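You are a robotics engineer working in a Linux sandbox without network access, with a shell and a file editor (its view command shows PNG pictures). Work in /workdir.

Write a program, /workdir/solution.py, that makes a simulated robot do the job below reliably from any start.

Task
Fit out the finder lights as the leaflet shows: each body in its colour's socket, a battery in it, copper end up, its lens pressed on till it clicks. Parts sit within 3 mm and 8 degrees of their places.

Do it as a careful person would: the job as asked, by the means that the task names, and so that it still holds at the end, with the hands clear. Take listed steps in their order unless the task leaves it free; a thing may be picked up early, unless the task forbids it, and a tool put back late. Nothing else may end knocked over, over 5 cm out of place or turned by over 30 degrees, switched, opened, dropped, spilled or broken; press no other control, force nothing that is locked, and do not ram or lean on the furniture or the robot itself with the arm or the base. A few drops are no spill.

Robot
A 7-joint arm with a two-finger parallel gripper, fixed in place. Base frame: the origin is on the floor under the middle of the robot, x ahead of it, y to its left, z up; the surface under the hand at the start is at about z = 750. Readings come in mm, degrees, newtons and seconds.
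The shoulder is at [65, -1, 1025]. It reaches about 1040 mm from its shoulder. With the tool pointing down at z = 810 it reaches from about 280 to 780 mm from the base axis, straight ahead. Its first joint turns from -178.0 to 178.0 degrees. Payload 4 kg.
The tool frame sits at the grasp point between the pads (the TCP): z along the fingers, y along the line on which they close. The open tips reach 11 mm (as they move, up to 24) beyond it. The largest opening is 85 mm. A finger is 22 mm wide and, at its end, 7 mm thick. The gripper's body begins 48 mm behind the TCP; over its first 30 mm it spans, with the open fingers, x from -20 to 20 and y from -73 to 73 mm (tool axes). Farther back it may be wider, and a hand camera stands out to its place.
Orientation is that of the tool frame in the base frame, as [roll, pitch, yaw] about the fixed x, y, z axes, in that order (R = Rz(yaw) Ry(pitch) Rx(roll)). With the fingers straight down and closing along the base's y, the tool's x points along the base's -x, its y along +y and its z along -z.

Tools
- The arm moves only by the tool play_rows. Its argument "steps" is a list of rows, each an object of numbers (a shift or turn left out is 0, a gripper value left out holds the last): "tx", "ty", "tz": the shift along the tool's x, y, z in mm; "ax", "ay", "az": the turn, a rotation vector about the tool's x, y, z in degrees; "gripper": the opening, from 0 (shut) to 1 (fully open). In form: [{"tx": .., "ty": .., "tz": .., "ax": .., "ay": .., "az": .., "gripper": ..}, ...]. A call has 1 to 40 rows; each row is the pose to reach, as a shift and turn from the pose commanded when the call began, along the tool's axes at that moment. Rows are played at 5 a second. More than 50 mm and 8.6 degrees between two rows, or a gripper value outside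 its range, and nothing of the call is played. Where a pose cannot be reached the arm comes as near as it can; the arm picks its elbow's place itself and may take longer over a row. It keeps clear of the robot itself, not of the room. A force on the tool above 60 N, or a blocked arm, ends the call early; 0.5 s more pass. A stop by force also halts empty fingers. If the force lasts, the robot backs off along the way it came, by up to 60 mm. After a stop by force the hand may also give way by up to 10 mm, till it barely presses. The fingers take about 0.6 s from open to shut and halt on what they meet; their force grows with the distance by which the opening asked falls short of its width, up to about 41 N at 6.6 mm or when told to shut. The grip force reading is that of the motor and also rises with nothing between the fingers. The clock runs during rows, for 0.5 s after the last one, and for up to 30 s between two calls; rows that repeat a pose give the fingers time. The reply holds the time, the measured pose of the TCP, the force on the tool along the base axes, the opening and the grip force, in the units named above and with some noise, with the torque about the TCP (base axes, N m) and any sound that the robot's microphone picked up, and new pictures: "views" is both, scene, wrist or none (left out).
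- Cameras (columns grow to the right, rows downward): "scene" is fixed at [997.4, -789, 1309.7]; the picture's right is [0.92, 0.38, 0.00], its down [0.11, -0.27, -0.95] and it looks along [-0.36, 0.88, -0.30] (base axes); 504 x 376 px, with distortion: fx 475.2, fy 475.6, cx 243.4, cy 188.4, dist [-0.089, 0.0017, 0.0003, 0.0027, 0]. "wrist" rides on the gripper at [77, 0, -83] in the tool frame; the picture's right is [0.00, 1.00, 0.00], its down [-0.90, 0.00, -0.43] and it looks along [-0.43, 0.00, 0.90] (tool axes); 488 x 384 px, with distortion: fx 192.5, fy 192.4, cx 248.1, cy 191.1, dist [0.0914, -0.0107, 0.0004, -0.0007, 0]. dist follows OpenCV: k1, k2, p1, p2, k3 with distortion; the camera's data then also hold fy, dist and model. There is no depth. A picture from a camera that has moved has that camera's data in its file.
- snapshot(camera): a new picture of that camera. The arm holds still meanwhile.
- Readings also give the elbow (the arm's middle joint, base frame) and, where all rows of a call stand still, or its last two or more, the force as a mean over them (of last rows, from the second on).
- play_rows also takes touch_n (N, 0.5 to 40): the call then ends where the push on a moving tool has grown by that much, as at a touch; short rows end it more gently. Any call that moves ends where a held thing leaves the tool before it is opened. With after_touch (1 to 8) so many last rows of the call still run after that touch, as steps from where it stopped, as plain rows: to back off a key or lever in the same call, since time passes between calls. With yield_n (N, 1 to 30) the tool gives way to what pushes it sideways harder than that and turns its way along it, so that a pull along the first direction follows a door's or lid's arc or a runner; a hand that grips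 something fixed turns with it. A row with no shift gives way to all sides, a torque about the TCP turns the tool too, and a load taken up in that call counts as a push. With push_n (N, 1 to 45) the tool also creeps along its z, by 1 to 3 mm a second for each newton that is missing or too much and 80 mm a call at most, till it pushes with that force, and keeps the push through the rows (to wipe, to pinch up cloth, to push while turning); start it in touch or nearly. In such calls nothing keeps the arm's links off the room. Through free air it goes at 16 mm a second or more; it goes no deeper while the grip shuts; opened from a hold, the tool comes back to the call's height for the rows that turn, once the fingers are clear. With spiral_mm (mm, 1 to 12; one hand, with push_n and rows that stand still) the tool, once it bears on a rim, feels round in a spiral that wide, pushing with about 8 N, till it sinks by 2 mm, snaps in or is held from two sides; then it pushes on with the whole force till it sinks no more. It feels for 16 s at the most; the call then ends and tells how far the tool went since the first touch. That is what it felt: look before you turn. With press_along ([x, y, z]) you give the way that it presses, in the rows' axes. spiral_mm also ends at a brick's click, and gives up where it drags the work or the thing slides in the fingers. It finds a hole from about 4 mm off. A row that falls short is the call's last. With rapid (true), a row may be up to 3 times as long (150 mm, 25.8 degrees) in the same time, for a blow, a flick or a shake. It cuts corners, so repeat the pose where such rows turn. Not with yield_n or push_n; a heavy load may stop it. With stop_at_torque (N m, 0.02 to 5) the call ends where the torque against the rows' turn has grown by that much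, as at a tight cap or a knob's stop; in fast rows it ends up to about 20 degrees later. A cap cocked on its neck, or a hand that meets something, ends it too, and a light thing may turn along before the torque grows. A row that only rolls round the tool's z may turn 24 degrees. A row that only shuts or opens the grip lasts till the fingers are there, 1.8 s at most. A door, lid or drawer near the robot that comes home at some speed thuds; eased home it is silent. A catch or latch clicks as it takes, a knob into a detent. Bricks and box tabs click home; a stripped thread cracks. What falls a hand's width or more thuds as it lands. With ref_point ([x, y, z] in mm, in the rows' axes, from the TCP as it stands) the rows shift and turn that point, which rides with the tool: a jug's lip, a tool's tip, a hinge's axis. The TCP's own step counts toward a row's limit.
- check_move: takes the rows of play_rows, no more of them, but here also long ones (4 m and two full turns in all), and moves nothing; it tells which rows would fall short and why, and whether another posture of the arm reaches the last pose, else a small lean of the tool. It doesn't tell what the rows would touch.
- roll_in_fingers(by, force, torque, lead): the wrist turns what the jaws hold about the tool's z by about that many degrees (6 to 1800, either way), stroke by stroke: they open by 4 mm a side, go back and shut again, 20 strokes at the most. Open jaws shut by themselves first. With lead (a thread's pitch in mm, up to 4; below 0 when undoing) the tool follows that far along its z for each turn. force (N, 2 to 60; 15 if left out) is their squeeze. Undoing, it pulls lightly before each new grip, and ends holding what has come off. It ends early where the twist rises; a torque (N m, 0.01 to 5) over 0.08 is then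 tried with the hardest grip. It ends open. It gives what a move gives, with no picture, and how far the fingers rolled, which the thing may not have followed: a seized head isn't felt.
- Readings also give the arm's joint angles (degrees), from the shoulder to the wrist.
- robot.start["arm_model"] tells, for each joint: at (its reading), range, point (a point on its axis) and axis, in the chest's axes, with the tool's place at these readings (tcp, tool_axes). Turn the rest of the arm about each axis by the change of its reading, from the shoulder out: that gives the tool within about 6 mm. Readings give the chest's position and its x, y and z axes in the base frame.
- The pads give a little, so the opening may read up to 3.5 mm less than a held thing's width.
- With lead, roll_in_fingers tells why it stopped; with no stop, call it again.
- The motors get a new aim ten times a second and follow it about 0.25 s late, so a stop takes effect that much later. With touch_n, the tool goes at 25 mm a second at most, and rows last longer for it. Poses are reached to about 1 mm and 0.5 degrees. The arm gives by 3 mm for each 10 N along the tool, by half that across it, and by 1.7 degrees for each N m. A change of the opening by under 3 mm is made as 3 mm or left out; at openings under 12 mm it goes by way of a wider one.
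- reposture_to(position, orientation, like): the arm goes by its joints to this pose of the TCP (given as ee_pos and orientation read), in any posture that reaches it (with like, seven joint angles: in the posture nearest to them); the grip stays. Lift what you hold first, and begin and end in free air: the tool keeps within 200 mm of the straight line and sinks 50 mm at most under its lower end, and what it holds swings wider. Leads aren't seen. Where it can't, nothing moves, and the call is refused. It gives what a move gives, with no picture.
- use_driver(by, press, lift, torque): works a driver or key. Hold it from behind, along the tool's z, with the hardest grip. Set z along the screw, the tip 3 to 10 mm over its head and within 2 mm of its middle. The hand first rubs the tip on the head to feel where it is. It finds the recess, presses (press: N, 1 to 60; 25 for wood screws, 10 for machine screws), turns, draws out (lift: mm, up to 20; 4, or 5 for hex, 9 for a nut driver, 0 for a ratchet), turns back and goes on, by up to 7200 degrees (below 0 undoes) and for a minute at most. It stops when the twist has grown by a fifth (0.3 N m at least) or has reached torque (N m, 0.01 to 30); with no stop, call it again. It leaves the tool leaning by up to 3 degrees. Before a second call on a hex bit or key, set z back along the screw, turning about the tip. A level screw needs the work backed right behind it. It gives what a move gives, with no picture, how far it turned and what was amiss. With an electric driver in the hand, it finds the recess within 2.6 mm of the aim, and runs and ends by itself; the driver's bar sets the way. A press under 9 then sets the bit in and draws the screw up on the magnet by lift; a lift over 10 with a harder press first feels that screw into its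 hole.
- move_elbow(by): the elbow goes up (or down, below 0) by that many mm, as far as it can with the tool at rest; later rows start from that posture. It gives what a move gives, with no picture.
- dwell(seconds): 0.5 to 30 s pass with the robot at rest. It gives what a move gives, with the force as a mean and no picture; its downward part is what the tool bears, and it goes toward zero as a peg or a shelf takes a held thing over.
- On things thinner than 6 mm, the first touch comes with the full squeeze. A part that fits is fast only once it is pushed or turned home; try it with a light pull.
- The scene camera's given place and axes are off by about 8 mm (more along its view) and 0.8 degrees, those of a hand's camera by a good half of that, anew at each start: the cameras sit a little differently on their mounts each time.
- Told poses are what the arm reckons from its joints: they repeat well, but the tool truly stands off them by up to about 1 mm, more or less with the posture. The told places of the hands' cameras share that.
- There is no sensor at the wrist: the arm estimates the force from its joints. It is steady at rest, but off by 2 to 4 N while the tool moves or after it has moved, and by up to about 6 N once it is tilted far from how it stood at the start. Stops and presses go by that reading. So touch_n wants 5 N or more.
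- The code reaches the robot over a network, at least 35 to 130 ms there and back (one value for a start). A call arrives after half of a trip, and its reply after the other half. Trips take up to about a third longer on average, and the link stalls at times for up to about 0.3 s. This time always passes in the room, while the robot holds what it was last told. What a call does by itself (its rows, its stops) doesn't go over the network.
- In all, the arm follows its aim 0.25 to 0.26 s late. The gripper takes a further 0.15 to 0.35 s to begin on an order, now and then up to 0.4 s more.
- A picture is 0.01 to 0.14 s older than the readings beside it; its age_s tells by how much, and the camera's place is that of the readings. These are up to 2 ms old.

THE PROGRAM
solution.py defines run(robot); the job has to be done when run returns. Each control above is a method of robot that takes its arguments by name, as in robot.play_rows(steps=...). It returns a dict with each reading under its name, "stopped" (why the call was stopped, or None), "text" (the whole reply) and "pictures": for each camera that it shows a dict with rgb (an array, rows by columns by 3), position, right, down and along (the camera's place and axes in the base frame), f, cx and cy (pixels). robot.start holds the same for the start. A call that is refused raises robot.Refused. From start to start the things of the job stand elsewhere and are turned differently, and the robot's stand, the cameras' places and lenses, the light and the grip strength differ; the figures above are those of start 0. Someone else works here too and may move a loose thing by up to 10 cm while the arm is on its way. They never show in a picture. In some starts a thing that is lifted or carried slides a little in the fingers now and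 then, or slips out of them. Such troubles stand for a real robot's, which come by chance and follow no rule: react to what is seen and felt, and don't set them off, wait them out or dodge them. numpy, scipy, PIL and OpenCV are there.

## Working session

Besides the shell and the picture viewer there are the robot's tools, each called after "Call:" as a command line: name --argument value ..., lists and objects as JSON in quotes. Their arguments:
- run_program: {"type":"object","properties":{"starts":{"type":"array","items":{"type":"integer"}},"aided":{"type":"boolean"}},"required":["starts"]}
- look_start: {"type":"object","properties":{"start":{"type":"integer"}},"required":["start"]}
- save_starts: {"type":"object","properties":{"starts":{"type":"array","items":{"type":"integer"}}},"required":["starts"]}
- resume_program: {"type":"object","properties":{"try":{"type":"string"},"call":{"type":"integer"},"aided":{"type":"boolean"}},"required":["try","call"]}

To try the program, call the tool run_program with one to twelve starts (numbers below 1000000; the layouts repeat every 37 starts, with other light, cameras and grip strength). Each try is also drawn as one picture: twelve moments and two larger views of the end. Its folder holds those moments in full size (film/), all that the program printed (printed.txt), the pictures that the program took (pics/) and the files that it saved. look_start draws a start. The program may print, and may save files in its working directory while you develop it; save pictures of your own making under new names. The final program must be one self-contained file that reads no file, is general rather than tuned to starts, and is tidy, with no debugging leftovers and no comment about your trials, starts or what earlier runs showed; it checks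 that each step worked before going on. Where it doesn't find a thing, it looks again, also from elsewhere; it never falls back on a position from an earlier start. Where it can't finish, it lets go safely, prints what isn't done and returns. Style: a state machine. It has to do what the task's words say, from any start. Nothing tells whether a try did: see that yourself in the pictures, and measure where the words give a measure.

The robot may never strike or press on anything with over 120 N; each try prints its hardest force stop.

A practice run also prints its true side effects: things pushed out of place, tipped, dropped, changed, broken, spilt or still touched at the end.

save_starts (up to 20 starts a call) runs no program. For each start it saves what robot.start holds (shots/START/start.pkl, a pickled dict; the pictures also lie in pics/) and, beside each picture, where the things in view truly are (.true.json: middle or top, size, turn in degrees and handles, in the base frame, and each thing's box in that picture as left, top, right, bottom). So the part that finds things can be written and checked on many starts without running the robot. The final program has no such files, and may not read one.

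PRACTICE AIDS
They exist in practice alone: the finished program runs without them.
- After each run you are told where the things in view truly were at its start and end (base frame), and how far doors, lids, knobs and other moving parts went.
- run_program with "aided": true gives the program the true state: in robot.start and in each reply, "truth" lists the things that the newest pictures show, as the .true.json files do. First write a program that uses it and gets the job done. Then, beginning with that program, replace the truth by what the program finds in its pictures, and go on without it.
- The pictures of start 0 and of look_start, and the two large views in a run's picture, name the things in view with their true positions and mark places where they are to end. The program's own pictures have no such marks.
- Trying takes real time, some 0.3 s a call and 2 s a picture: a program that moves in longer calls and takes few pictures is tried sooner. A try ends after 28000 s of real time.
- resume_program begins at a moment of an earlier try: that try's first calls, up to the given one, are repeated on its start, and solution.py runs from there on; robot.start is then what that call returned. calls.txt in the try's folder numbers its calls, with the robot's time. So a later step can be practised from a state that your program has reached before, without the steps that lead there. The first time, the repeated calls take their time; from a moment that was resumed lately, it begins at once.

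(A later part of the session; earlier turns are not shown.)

Call:
run_program --starts '[1,10,19,35,21,9]' --aided true

```text
start 1: the program ran to its end; ended at 403 s after 243 calls; force stops 0; side effects: none; picture: runs/011_start1/film.png
truly, at the start (base frame, mm): red light body middle [652.0, 359.0, 774.0], turned -55.0 degrees; battery middle [588.0, 238.0, 778.0], turned 0.0 degrees; yellow light body middle [590.0, 326.0, 774.0], turned -140.0 degrees; battery middle [588.0, 194.0, 778.0], turned 0.0 degrees; green light body middle [713.0, 390.0, 774.0], turned -10.0 degrees; battery middle [588.0, 150.0, 778.0], turned 0.0 degrees; blue light body middle [590.0, 387.0, 774.0], turned -110.0 degrees; battery middle [588.0, 106.0, 778.0], turned 0.0 degrees; purple light body middle [713.0, 325.0, 774.0], turned -165.0 degrees; battery middle [588.0, 62.0, 778.0], turned 0.0 degrees; red lens middle [588.0, -28.0, 767.0], turned 0.0 degrees; yellow lens middle [712.0, -88.0, 767.0], turned 0.0 degrees; green lens middle [588.0, -88.0, 767.0], turned 0.0 degrees; blue lens middle [650.0, -58.0, 767.0], turned 0.0 degrees; purple lens middle [712.0, -28.0, 767.0], turned 0.0 degrees; kit tray middle [650.0, 150.0, 760.0], turned -90.0 degrees
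truly, at the end (base frame, mm): red light body middle [707.0, 246.0, 786.0], turned -90.0 degrees; yellow light body middle [706.0, 198.0, 786.0], turned -90.0 degrees; green light body middle [706.0, 150.0, 786.0], turned -90.0 degrees; blue light body middle [706.0, 102.0, 786.0], turned -90.0 degrees; purple light body middle [706.0, 54.0, 786.0], turned -90.0 degrees; red lens middle [704.0, 246.0, 815.0], turned 0.0 degrees; yellow lens middle [704.0, 198.0, 815.0], turned 28.0 degrees; green lens middle [703.0, 150.0, 815.0], turned 45.0 degrees; blue lens middle [704.0, 102.0, 815.0], turned 0.0 degrees; purple lens middle [704.0, 54.0, 815.0], turned 0.0 degrees; charging dock middle [703.0, 150.0, 769.0], turned -90.0 degrees; kit tray middle [650.0, 150.0, 760.0], turned -90.0 degrees; pen button middle [787.0, -67.0, 755.0], slid to -0.0 (shut 0.0, open 5.0); full paper roll middle [918.0, 183.0, 778.0], turned 60.0 degrees; ballpoint pen middle [854.0, -48.0, 755.0], turned -73.0 degrees; printer feed button middle [948.0, 63.0, 796.0], slid to -0.0 (shut 0.0, open 2.0)
truly, parts that move: pen button slides from 0 (shut) to 5 (open) mm: -0 at the start, -0 to -0 on the way, -0 at the end; printer feed button slides from 0 (shut) to 2 (open) mm: -0 at the start, -0 to -0 on the way, -0 at the end
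All five lights are fitted out.
t 403 {}

start 10: the program ran to its end; ended at 392 s after 242 calls; force stops 0; side effects: none; picture: runs/011_start10/film.png
truly, at the start (base frame, mm): red light body middle [136.0, 715.0, 774.0], turned -10.0 degrees; battery middle [177.0, 584.0, 778.0], turned 45.0 degrees; yellow light body middle [115.0, 648.0, 774.0], turned -95.0 degrees; battery middle [208.0, 553.0, 778.0], turned 45.0 degrees; green light body middle [157.0, 780.0, 774.0], turned 35.0 degrees; battery middle [239.0, 522.0, 778.0], turned 45.0 degrees; blue light body middle [73.0, 691.0, 774.0], turned -65.0 degrees; battery middle [270.0, 491.0, 778.0], turned 45.0 degrees; purple light body middle [203.0, 734.0, 774.0], turned -120.0 degrees; battery middle [301.0, 460.0, 778.0], turned 45.0 degrees; red lens middle [365.0, 396.0, 767.0], turned 45.0 degrees; yellow lens middle [495.0, 441.0, 767.0], turned 45.0 degrees; green lens middle [407.0, 354.0, 767.0], turned 45.0 degrees; blue lens middle [430.0, 419.0, 767.0], turned 45.0 degrees; purple lens middle [452.0, 484.0, 767.0], turned 45.0 degrees; kit tray middle [283.0, 566.0, 760.0], turned -45.0 degrees
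truly, at the end (base frame, mm): red light body middle [254.0, 674.0, 786.0], turned -44.0 degrees; yellow light body middle [288.0, 640.0, 786.0], turned -44.0 degrees; green light body middle [322.0, 606.0, 786.0], turned -45.0 degrees; blue light body middle [356.0, 572.0, 786.0], turned -46.0 degrees; purple light body middle [390.0, 538.0, 786.0], turned -46.0 degrees; red lens middle [252.0, 672.0, 815.0], turned 45.0 degrees; yellow lens middle [286.0, 638.0, 815.0], turned 0.0 degrees; green lens middle [320.0, 604.0, 815.0], turned -15.0 degrees; blue lens middle [354.0, 570.0, 815.0], turned 45.0 degrees; purple lens middle [388.0, 536.0, 815.0], turned 45.0 degrees; charging dock middle [320.0, 603.0, 769.0], turned -45.0 degrees; kit tray middle [283.0, 566.0, 760.0], turned -45.0 degrees; pen button middle [533.0, 509.0, 755.0], slid to -0.0 (shut 0.0, open 5.0); full paper roll middle [449.0, 779.0, 778.0], turned 105.0 degrees; ballpoint pen middle [567.0, 570.0, 755.0], turned -28.0 degrees; printer feed button middle [555.0, 715.0, 796.0], slid to -0.0 (shut 0.0, open 2.0)
truly, parts that move: pen button slides from 0 (shut) to 5 (open) mm: -0 at the start, -0 to -0 on the way, -0 at the end; printer feed button slides from 0 (shut) to 2 (open) mm: -0 at the start, -0 to -0 on the way, -0 at the end
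All five lights are fitted out.
t 392 {}

start 19: the program ran to its end; ended at 472 s after 300 calls; force stops 0; side effects: none; picture: runs/011_start19/film.png
truly, at the start (base frame, mm): red light body middle [242.0, 680.0, 774.0], turned -10.0 degrees; battery middle [283.0, 549.0, 778.0], turned 45.0 degrees; yellow light body middle [222.0, 612.0, 774.0], turned -95.0 degrees; battery middle [314.0, 518.0, 778.0], turned 45.0 degrees; green light body middle [263.0, 745.0, 774.0], turned 35.0 degrees; battery middle [345.0, 486.0, 778.0], turned 45.0 degrees; blue light body middle [179.0, 656.0, 774.0], turned -65.0 degrees; battery middle [376.0, 455.0, 778.0], turned 45.0 degrees; purple light body middle [309.0, 699.0, 774.0], turned -120.0 degrees; battery middle [407.0, 424.0, 778.0], turned 45.0 degrees; red lens middle [471.0, 361.0, 767.0], turned 45.0 degrees; yellow lens middle [601.0, 406.0, 767.0], turned 45.0 degrees; green lens middle [513.0, 318.0, 767.0], turned 45.0 degrees; blue lens middle [536.0, 383.0, 767.0], turned 45.0 degrees; purple lens middle [559.0, 448.0, 767.0], turned 45.0 degrees; kit tray middle [389.0, 530.0, 760.0], turned -45.0 degrees
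truly, at the end (base frame, mm): red light body middle [361.0, 638.0, 786.0], turned -45.0 degrees; yellow light body middle [394.0, 604.0, 786.0], turned -45.0 degrees; green light body middle [429.0, 570.0, 786.0], turned -45.0 degrees; blue light body middle [463.0, 537.0, 786.0], turned -45.0 degrees; purple light body middle [497.0, 503.0, 786.0], turned -51.0 degrees; red lens middle [359.0, 637.0, 815.0], turned 45.0 degrees; yellow lens middle [393.0, 602.0, 815.0], turned 90.0 degrees; green lens middle [427.0, 569.0, 815.0], turned -15.0 degrees; blue lens middle [461.0, 535.0, 815.0], turned 45.0 degrees; purple lens middle [495.0, 501.0, 815.0], turned 45.0 degrees; charging dock middle [426.0, 568.0, 769.0], turned -45.0 degrees; kit tray middle [389.0, 531.0, 760.0], turned -45.0 degrees; pen button middle [639.0, 474.0, 755.0], slid to -0.0 (shut 0.0, open 5.0); full paper roll middle [555.0, 743.0, 778.0], turned 105.0 degrees; ballpoint pen middle [673.0, 534.0, 755.0], turned -28.0 degrees; printer feed button middle [661.0, 680.0, 796.0], slid to -0.0 (shut 0.0, open 2.0)
truly, parts that move: pen button slides from 0 (shut) to 5 (open) mm: -0 at the start, -0 to -0 on the way, -0 at the end; printer feed button slides from 0 (shut) to 2 (open) mm: -0 at the start, -0 to -0 on the way, -0 at the end
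All five lights are fitted out.
t 472 {'examine': 3, 'approach': 3, 'grasp': 3, 'align': 3, 'set_down': 3}

start 35: the program ran to its end; ended at 451 s after 275 calls; force stops 0; side effects: none; picture: runs/011_start35/film.png
truly, at the start (base frame, mm): red light body middle [136.0, 715.0, 774.0], turned -10.0 degrees; battery middle [177.0, 584.0, 778.0], turned 45.0 degrees; yellow light body middle [115.0, 648.0, 774.0], turned -95.0 degrees; battery middle [208.0, 553.0, 778.0], turned 45.0 degrees; green light body middle [157.0, 780.0, 774.0], turned 35.0 degrees; battery middle [239.0, 522.0, 778.0], turned 45.0 degrees; blue light body middle [73.0, 691.0, 774.0], turned -65.0 degrees; battery middle [270.0, 491.0, 778.0], turned 45.0 degrees; purple light body middle [203.0, 734.0, 774.0], turned -120.0 degrees; battery middle [301.0, 460.0, 778.0], turned 45.0 degrees; red lens middle [365.0, 396.0, 767.0], turned 45.0 degrees; yellow lens middle [495.0, 441.0, 767.0], turned 45.0 degrees; green lens middle [407.0, 354.0, 767.0], turned 45.0 degrees; blue lens middle [430.0, 419.0, 767.0], turned 45.0 degrees; purple lens middle [452.0, 484.0, 767.0], turned 45.0 degrees; kit tray middle [283.0, 566.0, 760.0], turned -45.0 degrees
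truly, at the end (base frame, mm): red light body middle [254.0, 674.0, 786.0], turned -44.0 degrees; yellow light body middle [288.0, 640.0, 786.0], turned -44.0 degrees; green light body middle [322.0, 606.0, 786.0], turned -44.0 degrees; blue light body middle [356.0, 572.0, 786.0], turned -44.0 degrees; purple light body middle [390.0, 538.0, 786.0], turned -45.0 degrees; red lens middle [253.0, 672.0, 815.0], turned 45.0 degrees; yellow lens middle [286.0, 638.0, 815.0], turned 90.0 degrees; green lens middle [320.0, 604.0, 815.0], turned 90.0 degrees; blue lens middle [354.0, 571.0, 815.0], turned 45.0 degrees; purple lens middle [388.0, 537.0, 815.0], turned 45.0 degrees; charging dock middle [320.0, 604.0, 769.0], turned -45.0 degrees; kit tray middle [283.0, 566.0, 760.0], turned -45.0 degrees; pen button middle [533.0, 509.0, 755.0], slid to -0.0 (shut 0.0, open 5.0); full paper roll middle [449.0, 779.0, 778.0], turned 105.0 degrees; ballpoint pen middle [567.0, 570.0, 755.0], turned -28.0 degrees; printer feed button middle [555.0, 715.0, 796.0], slid to -0.0 (shut 0.0, open 2.0)
truly, parts that move: pen button slides from 0 (shut) to 5 (open) mm: -0 at the start, -0 to -0 on the way, -0 at the end; printer feed button slides from 0 (shut) to 2 (open) mm: -0 at the start, -0 to -0 on the way, -0 at the end
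All five lights are fitted out.
t 451 {'examine': 1, 'approach': 1, 'grasp': 1, 'align': 4, 'insert': 4, 'set_down': 1}

start 21: the program ran to its end; ended at 423 s after 252 calls; force stops 0; side effects: none; picture: runs/011_start21/film.png
truly, at the start (base frame, mm): red light body middle [502.0, 459.0, 774.0], turned -55.0 degrees; battery middle [438.0, 338.0, 778.0], turned 0.0 degrees; yellow light body middle [440.0, 426.0, 774.0], turned -140.0 degrees; battery middle [438.0, 294.0, 778.0], turned 0.0 degrees; green light body middle [563.0, 490.0, 774.0], turned -10.0 degrees; battery middle [438.0, 250.0, 778.0], turned 0.0 degrees; blue light body middle [440.0, 487.0, 774.0], turned -110.0 degrees; battery middle [438.0, 206.0, 778.0], turned 0.0 degrees; purple light body middle [563.0, 425.0, 774.0], turned -165.0 degrees; battery middle [438.0, 162.0, 778.0], turned 0.0 degrees; red lens middle [438.0, 72.0, 767.0], turned 0.0 degrees; yellow lens middle [562.0, 12.0, 767.0], turned 0.0 degrees; green lens middle [438.0, 12.0, 767.0], turned 0.0 degrees; blue lens middle [500.0, 42.0, 767.0], turned 0.0 degrees; purple lens middle [562.0, 72.0, 767.0], turned 0.0 degrees; ballpoint pen middle [704.0, 52.0, 755.0], turned -73.0 degrees
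truly, at the end (base frame, mm): red light body middle [556.0, 347.0, 786.0], turned -89.0 degrees; yellow light body middle [556.0, 299.0, 786.0], turned -89.0 degrees; green light body middle [556.0, 251.0, 786.0], turned -89.0 degrees; blue light body middle [556.0, 203.0, 786.0], turned -89.0 degrees; purple light body middle [556.0, 155.0, 786.0], turned -89.0 degrees; red lens middle [553.0, 347.0, 815.0], turned 0.0 degrees; yellow lens middle [553.0, 299.0, 815.0], turned 23.0 degrees; green lens middle [554.0, 251.0, 815.0], turned -60.0 degrees; blue lens middle [554.0, 203.0, 815.0], turned 0.0 degrees; purple lens middle [554.0, 155.0, 815.0], turned 0.0 degrees; charging dock middle [553.0, 251.0, 769.0], turned -90.0 degrees; kit tray middle [500.0, 250.0, 760.0], turned -90.0 degrees; pen button middle [637.0, 33.0, 755.0], slid to -0.0 (shut 0.0, open 5.0); full paper roll middle [768.0, 283.0, 778.0], turned 60.0 degrees; ballpoint pen middle [704.0, 52.0, 755.0], turned -73.0 degrees; printer feed button middle [798.0, 163.0, 796.0], slid to -0.0 (shut 0.0, open 2.0)
truly, parts that move: pen button slides from 0 (shut) to 5 (open) mm: -0 at the start, -0 to -0 on the way, -0 at the end; printer feed button slides from 0 (shut) to 2 (open) mm: -0 at the start, -0 to -0 on the way, -0 at the end
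All five lights are fitted out.
t 423 {}

start 9: the program ran to its end; ended at 411 s after 252 calls; force stops 0; side effects: none; picture: runs/011_start9/film.png
truly, at the start (base frame, mm): red light body middle [502.0, 459.0, 774.0], turned -55.0 degrees; battery middle [438.0, 338.0, 778.0], turned 0.0 degrees; yellow light body middle [440.0, 426.0, 774.0], turned -140.0 degrees; battery middle [438.0, 294.0, 778.0], turned 0.0 degrees; green light body middle [563.0, 490.0, 774.0], turned -10.0 degrees; battery middle [438.0, 250.0, 778.0], turned 0.0 degrees; blue light body middle [440.0, 487.0, 774.0], turned -110.0 degrees; battery middle [438.0, 206.0, 778.0], turned 0.0 degrees; purple light body middle [563.0, 425.0, 774.0], turned -165.0 degrees; battery middle [438.0, 162.0, 778.0], turned 0.0 degrees; red lens middle [438.0, 72.0, 767.0], turned 0.0 degrees; yellow lens middle [562.0, 12.0, 767.0], turned 0.0 degrees; green lens middle [438.0, 12.0, 767.0], turned 0.0 degrees; blue lens middle [500.0, 42.0, 767.0], turned 0.0 degrees; purple lens middle [562.0, 72.0, 767.0], turned 0.0 degrees; ballpoint pen middle [704.0, 52.0, 755.0], turned -73.0 degrees
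truly, at the end (base frame, mm): red light body middle [555.0, 347.0, 786.0], turned -90.0 degrees; yellow light body middle [555.0, 299.0, 786.0], turned -90.0 degrees; green light body middle [555.0, 251.0, 786.0], turned -89.0 degrees; blue light body middle [556.0, 203.0, 786.0], turned -89.0 degrees; purple light body middle [556.0, 155.0, 786.0], turned -91.0 degrees; red lens middle [553.0, 347.0, 815.0], turned 0.0 degrees; yellow lens middle [553.0, 299.0, 815.0], turned -45.0 degrees; green lens middle [553.0, 251.0, 815.0], turned 45.0 degrees; blue lens middle [553.0, 203.0, 815.0], turned 0.0 degrees; purple lens middle [554.0, 155.0, 815.0], turned 0.0 degrees; charging dock middle [553.0, 251.0, 769.0], turned -90.0 degrees; kit tray middle [500.0, 250.0, 760.0], turned -90.0 degrees; pen button middle [637.0, 33.0, 755.0], slid to -0.0 (shut 0.0, open 5.0); full paper roll middle [768.0, 283.0, 778.0], turned 60.0 degrees; ballpoint pen middle [704.0, 52.0, 755.0], turned -73.0 degrees; printer feed button middle [798.0, 163.0, 796.0], slid to -0.0 (shut 0.0, open 2.0)
truly, parts that move: pen button slides from 0 (shut) to 5 (open) mm: -0 at the start, -0 to -0 on the way, -0 at the end; printer feed button slides from 0 (shut) to 2 (open) mm: -0 at the start, -0 to -0 on the way, -0 at the end
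All five lights are fitted out.
t 410 {}
```

```bash
cd /workdir && python3 chk.py runs/011_*
```

```text
== runs/011_start1
== runs/011_start10
== runs/011_start19
  [119] set_down
  [119] battery seat | resting [-150.65  -11.04   56.48] [71.41 -1.61] tilt 0
  [119] battery seat | feel 6 left 1.6 side [0.35 0.25] F [-0.2, 0.4, 2.2]
  [131] battery seat | find_again battery [270.6 626.9 775.1] tilt 0 head -0.0 s 0.61 off 0.1 turned 0.0
  [138] set_down
  [138] battery seat | resting [-150.57  -11.95   56.58] [71.41 -1.62] tilt 0
  [138] battery seat | feel 6 left 2.4 side [0.33 0.66] F [-0.3, -1.7, 3.2]
  [150] battery seat | find_again battery [270.1 628.  775.1] tilt 0 head -0.0 s 0.59 off 0.2 turned 0.0
  [157] set_down
  [157] battery seat | resting [-151.16  -11.64   55.5 ] [71.41 -1.38] tilt 0
  [157] battery seat | feel 6 left 2.8 side [-0.17  0.42] F [1.1, -0.8, 2.8]
== runs/011_start21
== runs/011_start35
  [68] green body | see_in_hand True d [-1.34  0.4  -0.72] rot [-0.3  -6.51  0.91] s 0.71 gap 24.0
  [70] green body | feel 8 left 17.3 side [-0.14  0.23] F [-1.3, 0.1, 0.3]
  [72] green body | see_in_hand True d [-1.12  0.75 -1.3 ] rot [-0.13 -7.35  0.55] s 0.72 gap 24.0
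  [74] green body | feel 8 left 17.1 side [-0.03 -0.17] F [-1.8, 1.4, -3.0]
  [76] green body | see_in_hand True d [-0.84  0.73 -1.45] rot [-0.01 -7.39  0.2 ] s 0.68 gap 24.0
  [78] green body | feel 8 left 17.5 side [-0.13  0.08] F [0.0, 1.2, 0.5]
  [80] green body | see_in_hand True d [-0.63  0.86 -1.46] rot [-0.11 -7.41  0.42] s 0.71 gap 24.0
  [82] green body | feel 8 left 15.6 side [-0.71 -0.15] F [-1.7, 0.2, -2.3]
  [84] set_down
  [84] green body | resting [-146.67  -30.99   44.08] [81.45 21.47] tilt 0
  [84] green body | feel 6 left 6.9 side [-0.11  1.64] F [-0.5, -0.3, 0.9]
  [168] battery seat | find_again battery [238.9 520.7 776.9] tilt 0 head 162.1 s 0.63 off 1.0 turned 0.0
  [192] battery seat | find_again battery [300.9 458.6 776.9] tilt 0 head -90.5 s 0.63 off 1.0 turned 0.0
== runs/011_start9
```

```bash
cd /workdir && wc -l src/*.py && cat build.sh && cat src/a_geometry.py && ls runs | tail -12
```

```text
  263 src/a_geometry.py
  359 src/b_vision.py
  197 src/c_kit.py
  159 src/d_arm.py
  129 src/e_plan.py
  408 src/f_job.py
   95 src/z_dev.py
 1610 total
#!/bin/sh
cd /workdir
cat src/a_geometry.py src/b_vision.py src/c_kit.py src/d_arm.py src/e_plan.py src/f_job.py > solution.py
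[ "$1" = final ] || sed "s/^_CHAOS = 0/_CHAOS = ${1:-0}/" src/z_dev.py >> solution.py
python3 -c "import ast;ast.parse(open('/workdir/solution.py').read())"
"""Fit out the finder lights: bodies into the dock, batteries into the bodies, lenses on top.

Everything is found with the hand camera. Lengths are in mm, angles in degrees, forces in N.
"""
import collections
import enum
import functools
import itertools
from dataclasses import dataclass, replace

import cv2
import numpy as np
from scipy.optimize import least_squares
from scipy.spatial.transform import Rotation

# ---------------------------------------------------------------------------- the kit

TABLE_Z = 750.0
COLOURS = ("red", "yellow", "green", "blue", "purple")
STEPS = ("body", "battery", "lens")  # the leaflet's order

# The dock's frame: origin in the middle of its top, x along the sockets, y towards the keyways.
DOCK_SIZE = (250.0, 72.0, 30.0)
SOCKET_X = (-96.0, -48.0, 0.0, 48.0, 96.0)
SOCKET_DEPTH = 18.0
LABEL_SIZE = (29.8, 12.8)
LABEL_Y = -26.5

# The tray's frame: origin in the middle of its floor, axes like the dock's.
TRAY_SIZE = (560.0, 210.0)
TRAY_FLOOR = 4.0  # over the table
TRAY_RIM = (8.0, 17.0)  # width, height
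RACK_SIZE = (222.0, 38.0, 18.0)
RACK_Y = -62.0
RACK_FLOOR = 2.0

# A part's frame: origin in the middle of its foot, z along its axis, x towards a body's clip.
RADIUS = {"body": 12.5, "battery": 7.0, "lens": 13.0}
HEIGHT = {"body": 40.0, "battery": 42.0, "lens": 26.0}
SHOULDER_Z = 35.0
NECK_RADIUS = 10.5
BORE_RADIUS = 7.75
BORE_FLOOR = 10.5
COPPER_Z = 33.0
SEAT_Z = {"body": 0.0, "battery": BORE_FLOOR, "lens": SHOULDER_Z}  # of a fitted part's foot over the body's
SEAT_DEPTH = {"body": SOCKET_DEPTH, "battery": HEIGHT["body"] - BORE_FLOOR, "lens": HEIGHT["body"] - SHOULDER_Z}

# Hue range, least saturation, and the mix of red, green and blue that brings the colour out.
PAINT = {
    "red": ((-14, 13), 0.45, (1.0, -0.5, -0.5)),
    "yellow": ((33, 60), 0.50, (0.5, 0.5, -1.0)),
    "green": ((112, 145), 0.45, (-0.6, 1.0, -0.4)),
    "blue": ((208, 238), 0.48, (-0.8, -0.2, 1.0)),
    "purple": ((250, 295), 0.38, (0.4, -1.0, 0.6)),
    "copper": ((17, 46), 0.38, (1.0, -0.2, -0.8)),
}

UP = np.array([0.0, 0.0, 1.0])


# ---------------------------------------------------------------------------- geometry

def wrap(degrees):
    return (degrees + 180.0) % 360.0 - 180.0


def heading(vector):
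    return float(np.degrees(np.arctan2(vector[1], vector[0])))


def unit(vectors):
    return vectors / (np.linalg.norm(vectors, axis=-1, keepdims=True) + 1e-12)


def angle(a, b):
    return float(np.degrees(np.arccos(np.clip(unit(a) @ unit(b), -1.0, 1.0))))


def level(vector):
    """The horizontal direction of a vector."""
    return unit(vector * [1, 1, 0])


def turn(rotation_vector):
    return Rotation.from_rotvec(rotation_vector, degrees=True).as_matrix()


class Pose:
    """A rigid placement: origin p and axes R (as columns)."""

    def __init__(self, p=(0.0, 0.0, 0.0), R=None):
        self.p = np.array(p, float)
        self.R = np.eye(3) if R is None else np.array(R, float)

    @classmethod
    def upright(cls, p, yaw=0.0):
        return cls(p, turn([0.0, 0.0, yaw]))

    @classmethod
    def tool(cls, p, yaw, lean=0.0, roll=0.0):
        """Fingers down, the camera on the side of yaw, the tips leaning towards that side."""
        return cls(p, Rotation.from_euler("xyz", [180.0 + roll, -lean, yaw], degrees=True).as_matrix())

    def __matmul__(self, other):
        return Pose(self.apply(other.p), self.R @ other.R)

    def apply(self, points):
        return np.asarray(points, float) @ self.R.T + self.p

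    def inverse(self):
        return Pose(-self.R.T @ self.p, self.R.T)

    def moved(self, shift):
        return Pose(self.p + shift, self.R)

    def raised(self, height):
        return self.moved(height * UP)

    def at_height(self, z):
        return self.raised(z - self.p[2])

    def turned(self, rotation_vector, centre):
        rotation = turn(rotation_vector)
        return Pose(centre + rotation @ (self.p - centre), rotation @ self.R)

    def tool_angles(self):
        """Yaw, lean and roll, as Pose.tool takes them."""
        roll, pitch, yaw = Rotation.from_matrix(self.R).as_euler("xyz", degrees=True)
        return np.array([yaw, -pitch, wrap(roll - 180.0)])

    def angle_to(self, other):
        return float(np.degrees(Rotation.from_matrix(self.R.T @ other.R).magnitude()))

    @property
    def yaw(self):
        return heading(self.R[:, 0])

    @property
    def tilt(self):
        return angle(self.R[:, 2], UP)


def rings(*circles, count=40):
    """Points on circles about the z axis, each given as (radius, z)."""
    a = np.arange(count) * 2 * np.pi / count
    return np.vstack([np.c_[r * np.cos(a), r * np.sin(a), np.full(count, z)] for r, z in circles])


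def grid(xs, ys, zs):
    return np.array(list(itertools.product(xs, ys, zs)), float)


def box(size, middle=(0.0, 0.0, 0.0)):
    """The corners of a box."""
    return grid(*[(-side / 2, side / 2) for side in size]) + middle


def to_box(points, corners):
    """The distances of points from a box along the axes."""
    return np.linalg.norm(np.maximum(np.maximum(corners.min(0) - points, points - corners.max(0)), 0), axis=-1)


def hull(pixels):
    return pixels[cv2.convexHull(pixels.astype(np.float32), returnPoints=False).ravel()]


def inside(polygon, pixels, margin=0.0):
    """Which pixels lie in a convex polygon, grown by a margin."""
    normals = unit(np.roll(polygon, -1, 0) - polygon)[:, ::-1] * [1, -1]
    in_box = ((pixels > polygon.min(0) - margin) & (pixels < polygon.max(0) + margin)).all(1)
    return in_box & (((pixels[:, None] - polygon) * normals).sum(2) < margin).all(1)


def overlap(a, b):
    """Intersection over union of two convex polygons."""
    a, b = a.astype(np.float32), b.astype(np.float32)
    both = cv2.intersectConvexConvex(a, b)[0]
    return both / (cv2.contourArea(a) + cv2.contourArea(b) - both + 1e-6)


def centroid(polygon):
    m = cv2.moments(polygon.astype(np.float32))
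    return np.array([m["m10"], m["m01"]]) / m["m00"] if m["m00"] else polygon.mean(0)


def tip_reach(gap):
    """How far the finger tips stand beyond the TCP at an opening."""
    return float(np.sqrt(57.0 ** 2 - (gap / 2 - 6.5) ** 2) - 33.7)


def finger_solids(gap):
    """Convex point clouds of the fingers and their links, in the tool's frame."""
    y, tip = gap / 2, tip_reach(gap)
    finger = np.vstack([grid((-11, 11), (y, y + 7), (tip - 37, tip)),
                        grid((-8, 8), (y + 7, y + 14), (tip - 40, tip - 7))])
    links = np.vstack([grid((-18, 18), (y + 1, y + 14), (tip - 42,)),
                       grid((-13, 13), (y + 36,), (tip - 48,)),
                       grid((-20, 20), (y, 66), (-60,))])
    return [solid * [1, side, 1] for solid in (finger, links) for side in (1, -1)]


@functools.lru_cache
def hand_points(gap):
    """Points on the fingers, the palm, the wrist and its cameras, in the tool's frame."""
    y, tip = gap / 2, tip_reach(gap)
    half = np.vstack([grid((-11, 0, 11), (y, y + 7), tip - np.arange(0, 37, 12)),
                      grid((-8, 8), (y + 13,), tip - np.arange(8, 33, 12)),
                      grid((-19, 0, 19), y + np.arange(2, 39, 12), (tip - 42, tip - 56)),
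                      grid((-20, 0, 20), np.arange(0, 67, 11), (-48, -63)),
                      grid(np.arange(50, 101, 12.5), (0, 11, 22), (-72, -95)),
                      grid((60, 80), (0, 22, 44), (-120, -145))])
    wrist = rings(*[(40.0 if z > -110 else 47.0, z) for z in range(-78, -220, -14)], count=20)
    return np.vstack([half, half * [1, -1, 1], wrist])


_DOME = np.linspace(0.0, np.pi / 2, 7)
CLIP = grid((12.0, 17.3), (-4.0, 4.0), (6.5, 33.3))
BARREL = rings((RADIUS["body"], 0.0), (RADIUS["body"], SHOULDER_Z))
NECK = rings((NECK_RADIUS, SHOULDER_Z), (NECK_RADIUS, HEIGHT["body"]))
BORE = rings((BORE_RADIUS, HEIGHT["body"]))
CELL = rings((RADIUS["battery"], 0.0), (RADIUS["battery"], HEIGHT["battery"]))
COPPER = rings((RADIUS["battery"], COPPER_Z), (RADIUS["battery"], HEIGHT["battery"]))
COPPER_END = rings((RADIUS["battery"], HEIGHT["battery"]))
CAP = rings((RADIUS["lens"], 0.0), *zip(2.0 + 11.0 * np.cos(_DOME), 17.0 + 10.0 * np.sin(_DOME)))
SOLID = {"body": np.vstack([BARREL, NECK, CLIP]), "battery": CELL, "lens": CAP}
PAINTED = {"body": np.vstack([BARREL, NECK]), "battery": COPPER, "lens": CAP}


@dataclass(eq=False)
class Part:
    kind: str
    colour: str
    pose: Pose
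    score: float = 0.0  # how well the pictures bear it out
    sure: bool = False  # whether its posture is known well enough for a grasp

    @property
    def name(self):
        return self.kind if self.kind == "battery" else f"{self.colour} {self.kind}"

    @property
    def middle(self):
        return self.pose.apply(UP * HEIGHT[self.kind] / 2)

    @property
    def axis(self):
        return self.pose.R[:, 2]

    @property
    def cloud(self):
        return self.pose.apply(SOLID[self.kind])

    @property
    def paint(self):
        return self.pose.apply(PAINTED[self.kind])

    def at(self, pose):
        return replace(self, pose=pose)

    def distance(self, other):
        return float(np.linalg.norm(self.middle - other.middle))


010_start25
010_start30
010_start36
010_start5
010_start7
010_start9
011_start1
011_start10
011_start19
011_start21
011_start35
011_start9
```

```bash
cd /workdir && cat src/b_vision.py
```

```text
# ---------------------------------------------------------------------------- pictures

class View:
    """A picture of the hand camera, with the camera's place and what the hand hides in it."""

    PALM_ROW = 0.86  # below this share of its height the picture shows the palm

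    def __init__(self, picture, tool, gap, mount):
        self.rgb = picture["rgb"].astype(np.float32)
        u, _, vt = np.linalg.svd(np.column_stack([picture[k] for k in ("right", "down", "along")]))
        self.told = Pose(picture["position"], u @ vt)
        self.focal = np.array([picture["f"], picture.get("fy", picture["f"])])
        self.centre = np.array([picture["cx"], picture["cy"]])
        self.dist = np.array(picture.get("dist", np.zeros(5)), float)
        self.tool, self.gap = tool, gap
        self.hsv = cv2.cvtColor(cv2.GaussianBlur(self.rgb, (0, 0), 0.8) / 255, cv2.COLOR_RGB2HSV)
        self.value = self.rgb.max(2)
        self.correct(mount)

    def correct(self, mount):
        """Apply the camera's offset on its mount: a shift and a rotation vector."""
        self.camera = self.told @ Pose(mount[:3], turn(mount[3:]))

    def project(self, points):
        q = (np.asarray(points, float) - self.camera.p) @ self.camera.R
        x, y = (np.clip(q[..., i] / np.maximum(q[..., 2], 1e-3), -2.2, 2.2) for i in (0, 1))
        k1, k2, p1, p2, k3 = self.dist
        r2 = x * x + y * y
        q2 = np.minimum(r2, 3.0)
        k = 1 + q2 * (k1 + q2 * (k2 + q2 * k3))
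        bent = [x * k + 2 * p1 * x * y + p2 * (r2 + 2 * x * x), y * k + 2 * p2 * x * y + p1 * (r2 + 2 * y * y)]
        return np.stack(bent, -1) * self.focal + self.centre

    def rays(self, pixels):
        flat = (np.asarray(pixels, float).reshape(-1, 1, 2) - self.centre) / self.focal
        xy = cv2.undistortPoints(flat, np.eye(3), self.dist).reshape(-1, 2)
        return unit(np.c_[xy, np.ones(len(xy))]) @ self.camera.R.T

    def on_plane(self, pixels, z):
        """Where the rays of pixels meet a level plane."""
        rays = self.rays(pixels)
        points = self.camera.p + rays * ((z - self.camera.p[2]) / np.minimum(rays[:, 2], -1e-3))[:, None]
        return points.reshape(np.shape(pixels)[:-1] + (3,))

    def outline(self, points):
        return hull(self.project(points))

    def shows(self, pixels, margin=1.5):
        """Which pixels are in the picture and not behind the hand."""
        rows, columns = self.value.shape
        free = (pixels > 4).all(1) & (pixels[:, 0] < columns - 5) & (pixels[:, 1] < rows * self.PALM_ROW)
        for solid in finger_solids(self.gap):
            free &= ~inside(self.outline(self.tool.apply(solid)), pixels, margin)
        return free

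    def tint(self, colour):
        return self.rgb @ np.array(PAINT[colour][2], np.float32)

    def painted(self, colour, pale=1.0):
        (low, high), saturation, _ = PAINT[colour]
        h, s, v = cv2.split(self.hsv)
        return (((h - low) % 360 <= high - low) & (s > pale * saturation) & (s * v > 0.045)).astype(np.uint8)

    def blobs(self, colour, known=(), least=20, pale=1.0):
        """Convex outlines of the patches of a colour, leaving out the known things' clouds."""
        mask = cv2.morphologyEx(self.painted(colour, pale), cv2.MORPH_CLOSE, np.ones((3, 3), np.uint8))
        for cloud in known:
            outline = self.outline(cloud).round().astype(np.int32)
            cv2.fillConvexPoly(mask, outline, 0)
            cv2.polylines(mask, [outline], True, 0, 3)
        found = cv2.findContours(mask, cv2.RETR_EXTERNAL, cv2.CHAIN_APPROX_SIMPLE)[0]
        corners = grid((-0.4, 0.4), (-0.4, 0.4), (0,))[:, :2]
        outlines = [hull((c.reshape(-1, 1, 2) + corners).reshape(-1, 2)) for c in found if len(c) > 3]
        return [o for o in outlines if cv2.contourArea(o.astype(np.float32)) >= least]


def sample(image, pixels):
    table = np.asarray(pixels, np.float32).reshape(len(pixels), -1, 2)
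    values = cv2.remap(image, table[..., 0], table[..., 1], cv2.INTER_LINEAR, borderMode=cv2.BORDER_REPLICATE)
    return values.reshape(np.shape(pixels)[:-1] + image.shape[2:])


@dataclass
class Edges:
    """Points of a model, each with the line in the picture on which it should lie."""
    view: View
    points: np.ndarray
    pixels: np.ndarray
    normals: np.ndarray
    sought: int

    def misses(self, pose):
        return ((self.view.project(pose.apply(self.points)) - self.pixels) * self.normals).sum(1)


def find_edges(view, image, points, pixels, normals, reach, least, bias=0.0):
    """Look along each normal, by up to reach px, for the steepest fall of the image."""
    if not len(points):
        return Edges(view, points, pixels, normals, 0)
    steps = np.arange(-reach - 2.5, reach + 2.51, 0.5)
    lines = pixels[:, None] + steps[:, None] * normals[:, None]
    along = (normals[:, ::-1] * [1, -1])[:, None]
    profiles = sum(sample(image, lines + side * along) for side in (-1, 0, 1)) / 3
    falls, steps = profiles[:, :-2] - profiles[:, 2:], steps[1:-1]
    window = np.argmax(falls[:, 4:-4], 1)[:, None] + np.arange(9)
    falls = np.take_along_axis(falls, window, 1)
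    weights = np.maximum(falls - 0.35 * falls[:, 4:5], 0) + 1e-9
    offsets = (weights * steps[window]).sum(1) / weights.sum(1) + bias
    good = falls[:, 4] > least
    return Edges(view, points[good], (pixels + offsets[:, None] * normals)[good], normals[good], len(points))


def contour(view, pose, cloud):
    """Evenly spaced points of a convex cloud's outline: model points, pixels, outward normals."""
    pixels = view.project(pose.apply(cloud))
    order = cv2.convexHull(pixels.astype(np.float32), returnPoints=False).ravel()
    sides = np.roll(pixels[order], -1, 0) - pixels[order]
    ends = np.r_[0.0, np.cumsum(np.linalg.norm(sides, axis=1))]
    marks = np.arange(0.5, ends[-1], 1.5)
    k = np.searchsorted(ends, marks) - 1
    share = ((marks - ends[k]) / (ends[k + 1] - ends[k]))[:, None]
    points = cloud[order[k]] * (1 - share) + cloud[np.roll(order, -1)[k]] * share
    return points, view.project(pose.apply(points)), unit(sides[k])[:, ::-1] * [1, -1]


def agreement(edges, pose):
    """The share of the edge points in sight that the pictures bear out."""
    hits = sum(int((np.abs(e.misses(pose)) < 1.0).sum()) for e in edges)
    return hits / max(sum(e.sought for e in edges), 20)


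# ---------------------------------------------------------------------------- the dock

def rectangle(x, y, width, depth, spacing):
    """Points along a level rectangle's sides, and their outward directions."""
    points, outward = [], []
    for side in (-1, 1):
        for a in np.arange(-width / 2 + 2, width / 2 - 1.9, spacing):
            points.append([x + a, y + side * depth / 2, 0])
            outward.append([0, side, 0])
        for a in np.arange(-depth / 2 + 2, depth / 2 - 1.9, spacing):
            points.append([x + side * width / 2, y + a, 0])
            outward.append([side, 0, 0])
    return np.array(points, float), np.array(outward, float)


def dock_edges(view, dock, reach, covers=()):
    """The edges of the labels and of the dock's top; all go from white to darker."""
    labels = [rectangle(x, LABEL_Y, *LABEL_SIZE, 2.8) for x in SOCKET_X]
    rim = rectangle(0, 0, *DOCK_SIZE[:2], 6.0)
    points = np.vstack([p for p, _ in labels] + [rim[0]])
    darker = np.vstack([-d for _, d in labels] + [rim[1]])
    pixels = view.project(dock.apply(points))
    along = unit(view.project(dock.apply(points + 0.1 * np.cross(darker, UP))) - pixels)
    normals = along[:, ::-1] * [1, -1]
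    normals *= np.sign(((view.project(dock.apply(points + 0.1 * darker)) - pixels) * normals).sum(1))[:, None]
    free = view.shows(pixels, 3.0)
    for cloud in covers:
        free &= ~inside(view.outline(cloud), pixels, 3.0)
    return find_edges(view, view.rgb.min(2), points[free], pixels[free], normals[free], reach, 6.0)


def fit_dock(views, dock, reaches, covers=(), mount=None):
    """Fit the dock's place; with a mount given, the camera's offset as well.

    Returns the dock, the mount and how well the pictures agree.
    """
    x = np.r_[dock.p, dock.yaw, [] if mount is None else mount]
    start, spread = x.copy(), np.array([30, 30, 8, 10, 8, 8, 8, 1, 1, 1])[:len(x)]

    def place(x):
        for view in views if mount is not None else ():
            view.correct(x[4:])
        return Pose.upright(x[:3], x[3])

    def misses(x):
        pose = place(x)
        return np.concatenate([e.misses(pose) for e in edges] + [(x - start) / spread])

    for reach in reaches:
        edges = [dock_edges(view, place(x), reach, covers) for view in views]
        x = least_squares(misses, x, loss="cauchy", f_scale=max(0.3, reach / 5), x_scale="jac").x
    return place(x), x[4:], agreement(edges, place(x))


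def read_labels(view, z):
    """Coloured patches of a label's size, as (colour, place) on the plane at height z."""
    labels = []
    for colour in COLOURS:
        for blob in view.blobs(colour, least=12, pale=0.62):
            flat = view.on_plane(blob, z)[:, :2].astype(np.float32)
            short, long = sorted(cv2.minAreaRect(flat)[1])
            if 20 < long < 40 and 6 < short < 19:
                labels.append((colour, centroid(flat)))
    return labels


def find_dock(view, z):
    """Find the row of five labels. Returns the dock and its sockets' colours, or None."""
    labels = read_labels(view, z)
    best, best_score = None, 0.55
    for (_, a), (_, b) in itertools.permutations(labels, 2):
        if abs(np.linalg.norm(b - a) / (SOCKET_X[-1] - SOCKET_X[0]) - 1) > 0.15:
            continue
        row = [min(labels, key=lambda label: np.linalg.norm(label[1] - spot)) for spot in np.linspace(a, b, 5)]
        colours = [colour for colour, _ in row]
        if len(set(colours)) < 5 or np.abs(np.array([p for _, p in row]) - np.linspace(a, b, 5)).max() > 8:
            continue
        guess = Pose.upright([*(a + b) / 2, z], heading(b - a)) @ Pose([0, -LABEL_Y, 0])
        dock, _, score = fit_dock([view], guess, (5, 3, 2))
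        if score > best_score:
            best, best_score = (dock, colours), score
    return best


def find_tray(views, dock):
    """The pose of the grey tray round the dock."""
    step, length, width = 2.0, *TRAY_SIZE
    xs, ys = np.arange(-length, length, step), np.arange(-width, width, step)
    points = dock.apply(grid(xs, ys, (TRAY_RIM[1] - DOCK_SIZE[2],)))
    total, count = np.zeros(len(points)), np.zeros(len(points))
    for view in views:
        pixels = view.project(points)
        seen = view.shows(pixels)
        saturation = sample(view.hsv[..., 1].copy(), pixels.reshape(len(xs), -1, 2)).ravel()
        total += seen * np.where(saturation < 0.25, 1.0, -1.5)
        count += seen
    grey = (total / np.maximum(count, 1)).reshape(len(xs), len(ys))
    score = cv2.blur(grey, (int(width / step), int(length / step)))
    score[np.abs(xs) > (length - DOCK_SIZE[0]) / 2] = -np.inf
    score[:, np.abs(ys) > (width - DOCK_SIZE[1]) / 2] = -np.inf
    i, j = np.unravel_index(np.argmax(score), score.shape)
    return dock @ Pose([xs[i], ys[j], -DOCK_SIZE[2]])


# ---------------------------------------------------------------------------- the parts

# How far a part may be off in a fit: along three axes, about them, and about its own.
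ON_GROUND = (5, 5, 0.2, 0.1, 0.1, 10, 10)
ANYWHERE = (4, 4, 4, 15, 15, 15, 10)
IN_HAND = (2, 0.5, 2, 0.5, 3, 0.5, 3)
IN_SEAT = (0.5, 0.5, 3, 1, 1, 0, 3)


def part_edges(view, part, reach, covers=(), above=-1.0, shaft=False):
    """A part's edges in a picture, but for those behind the covers or lower on it than above."""
    pose, tint = part.pose, view.tint(part.colour)
    hidden = [view.outline(cloud) for cloud in covers]
    eye = pose.inverse().apply(view.camera.p)
    from_top = unit(eye - UP * HEIGHT[part.kind])[2]

    def seek(cloud, image, behind=(), least=3.0, bias=0.0, inward=False):
        points, pixels, normals = contour(view, pose, cloud)
        free = view.shows(pixels) & (points[:, 2] > above)
        for polygon in hidden + [view.outline(pose.apply(other)) for other in behind]:
            free &= ~inside(polygon, pixels, 1.5)
        normals = -normals if inward else normals
        return find_edges(view, image, points[free], pixels[free], normals[free], reach, least, bias)

    # A round part's colour fades a little short of its outline: hence the biases, in px.
    if part.kind == "lens":
        return [seek(CAP, tint, bias=0.2)]
    if part.kind == "battery":
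        edges = [seek(COPPER_END if from_top > 0.45 else COPPER, tint, bias=0.1)]
        if shaft:
            edges.append(seek(CELL, view.value, behind=[COPPER], bias=-0.6, inward=True))
        return edges
    edges = [seek(BARREL, tint, behind=[NECK, CLIP], bias=0.3), seek(NECK, tint, behind=[BARREL, CLIP], bias=0.3)]
    if from_top > 0.3:
        edges.append(seek(BORE, view.value, inward=True))
    if eye[0] > RADIUS["body"] and abs(heading(eye)) < 65:  # from the side, the clip merges with its shadow
        edges.append(seek(CLIP, view.value + tint, least=5.0, inward=True))
    return edges


def fit_part(views, part, spread, axes=np.eye(3), pivot=None, reaches=(4, 2, 1.5), **options):
    """Move a part's model onto its edges; its score is the pictures' agreement.

    The spread is along the given axes, and about them through the pivot (or the part's middle).
    """
    pivot = part.middle if pivot is None else pivot

    def place(x):
        x = x * spread
        tipping = axes @ x[3:6]
        tipping -= part.axis * (tipping @ part.axis)
        spin = Pose.upright((0, 0, 0), x[6] if part.kind == "body" else 0.0)
        return part.pose.turned(tipping, pivot).moved(axes @ x[:3]) @ spin

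    def misses(x):
        pose = place(x)
        errors = np.concatenate([e.misses(pose) for e in edges])
        scale = max(0.4, reach / 4)
        return np.r_[np.sign(errors) * scale * np.sqrt(np.log1p((errors / scale) ** 2)), x]

    x = np.zeros(len(spread))
    for reach in reaches:
        edges = [e for view in views for e in part_edges(view, part.at(place(x)), reach, **options)]
        x = least_squares(misses, x, method="lm", max_nfev=200).x
    return replace(part, pose=place(x), score=agreement(edges, place(x)))


def match_blob(view, blob, part):
    """Slide a part over its plane till it covers a blob; its score is their overlap."""
    z = part.paint[:, 2].mean()
    goal = view.on_plane(centroid(blob), z)
    part = part.at(part.pose.moved(goal - part.paint.mean(0)))
    part = part.at(part.pose.moved(goal - view.on_plane(centroid(view.outline(part.paint)), z)))
    return replace(part, score=overlap(blob, view.outline(part.paint)))


def blackness(view, part, pixels):
    """From 1 where a picture is much darker than round the part, to -1 where it is as light or coloured."""
    around = sample(view.value, view.project(part.middle + rings((30.0, 0.0))))
    light = sample(view.value, pixels) + 2 * np.abs(sample(view.tint(part.colour), pixels))
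    return np.clip(2.5 - 4.0 * light / (np.percentile(around, 60) + 1), -1, 1)


def find_clip(views, body):
    """Turn a body about its axis till its clip lies on what is black in the pictures."""
    heights = np.linspace(12, 32, 6)
    faces = [(grid((17.3,), (-2.5, 0, 2.5), heights), (1, 0, 0)),
             (grid((14, 16), (4,), heights), (0, 1, 0)), (grid((14, 16), (-4,), heights), (0, -1, 0)),
             (grid((14, 16), (-2.5, 0, 2.5), (33.3,)), (0, 0, 1))]
    points = np.vstack([p for p, _ in faces])
    normals = np.vstack([np.tile(n, (len(p), 1)) for p, n in faces])
    poses = [body.pose @ Pose.upright((0, 0, 0), a) for a in range(0, 360, 5)]
    scores = np.zeros(len(poses))
    for view in views:
        pixels = np.vstack([view.project(pose.apply(points)) for pose in poses])
        sight = np.array([unit(pose.inverse().apply(view.camera.p) - points) for pose in poses])
        on_barrel = inside(view.outline(body.pose.apply(BARREL)), pixels, -1.0).reshape(len(poses), -1)
        weights = np.maximum((sight * normals).sum(2), 0) * np.where(on_barrel, 4.0 * (sight[..., 0] > 0), 1.0)
        scores += (weights * (view.shows(pixels) * blackness(view, body, pixels)).reshape(len(poses), -1)).sum(1)
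    return body.at(poses[int(np.argmax(scores))])


def triangulate(sightings):
    """The point nearest to the rays through blobs, each given with its view."""
    across = [np.eye(3) - np.outer(ray, ray) for ray in (view.rays(centroid(blob))[0] for view, blob in sightings)]
    return np.linalg.lstsq(sum(across), sum(a @ view.camera.p for a, (view, _) in zip(across, sightings)), rcond=None)[0]


def postures(sightings, part):
    """The part standing, upside down and lying every way where the blobs are, the likeliest first."""
    centre, found = triangulate(sightings), []
    for yaw, tilt in [(0, 0), (0, 180)] + [(yaw, 90) for yaw in range(0, 360, 20)]:
        guess = part.at(Pose(centre, turn([0, 0, yaw]) @ turn([0, tilt, 0])))
        for _ in range(2):
            seen_at = triangulate([(view, view.outline(guess.paint)) for view, _ in sightings])
            guess = guess.at(guess.pose.moved(centre - seen_at))
        score = np.mean([overlap(blob, view.outline(guess.paint)) for view, blob in sightings])
        if part.kind == "battery":
            shaft = guess.pose.apply(grid((0,), (0,), range(3, 28, 3)))
            score *= 0.75 + 0.25 * np.mean([blackness(view, guess, view.project(shaft)) for view, _ in sightings])
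        found.append(replace(guess, score=score))
    return sorted(found, key=lambda guess: -guess.score)
```

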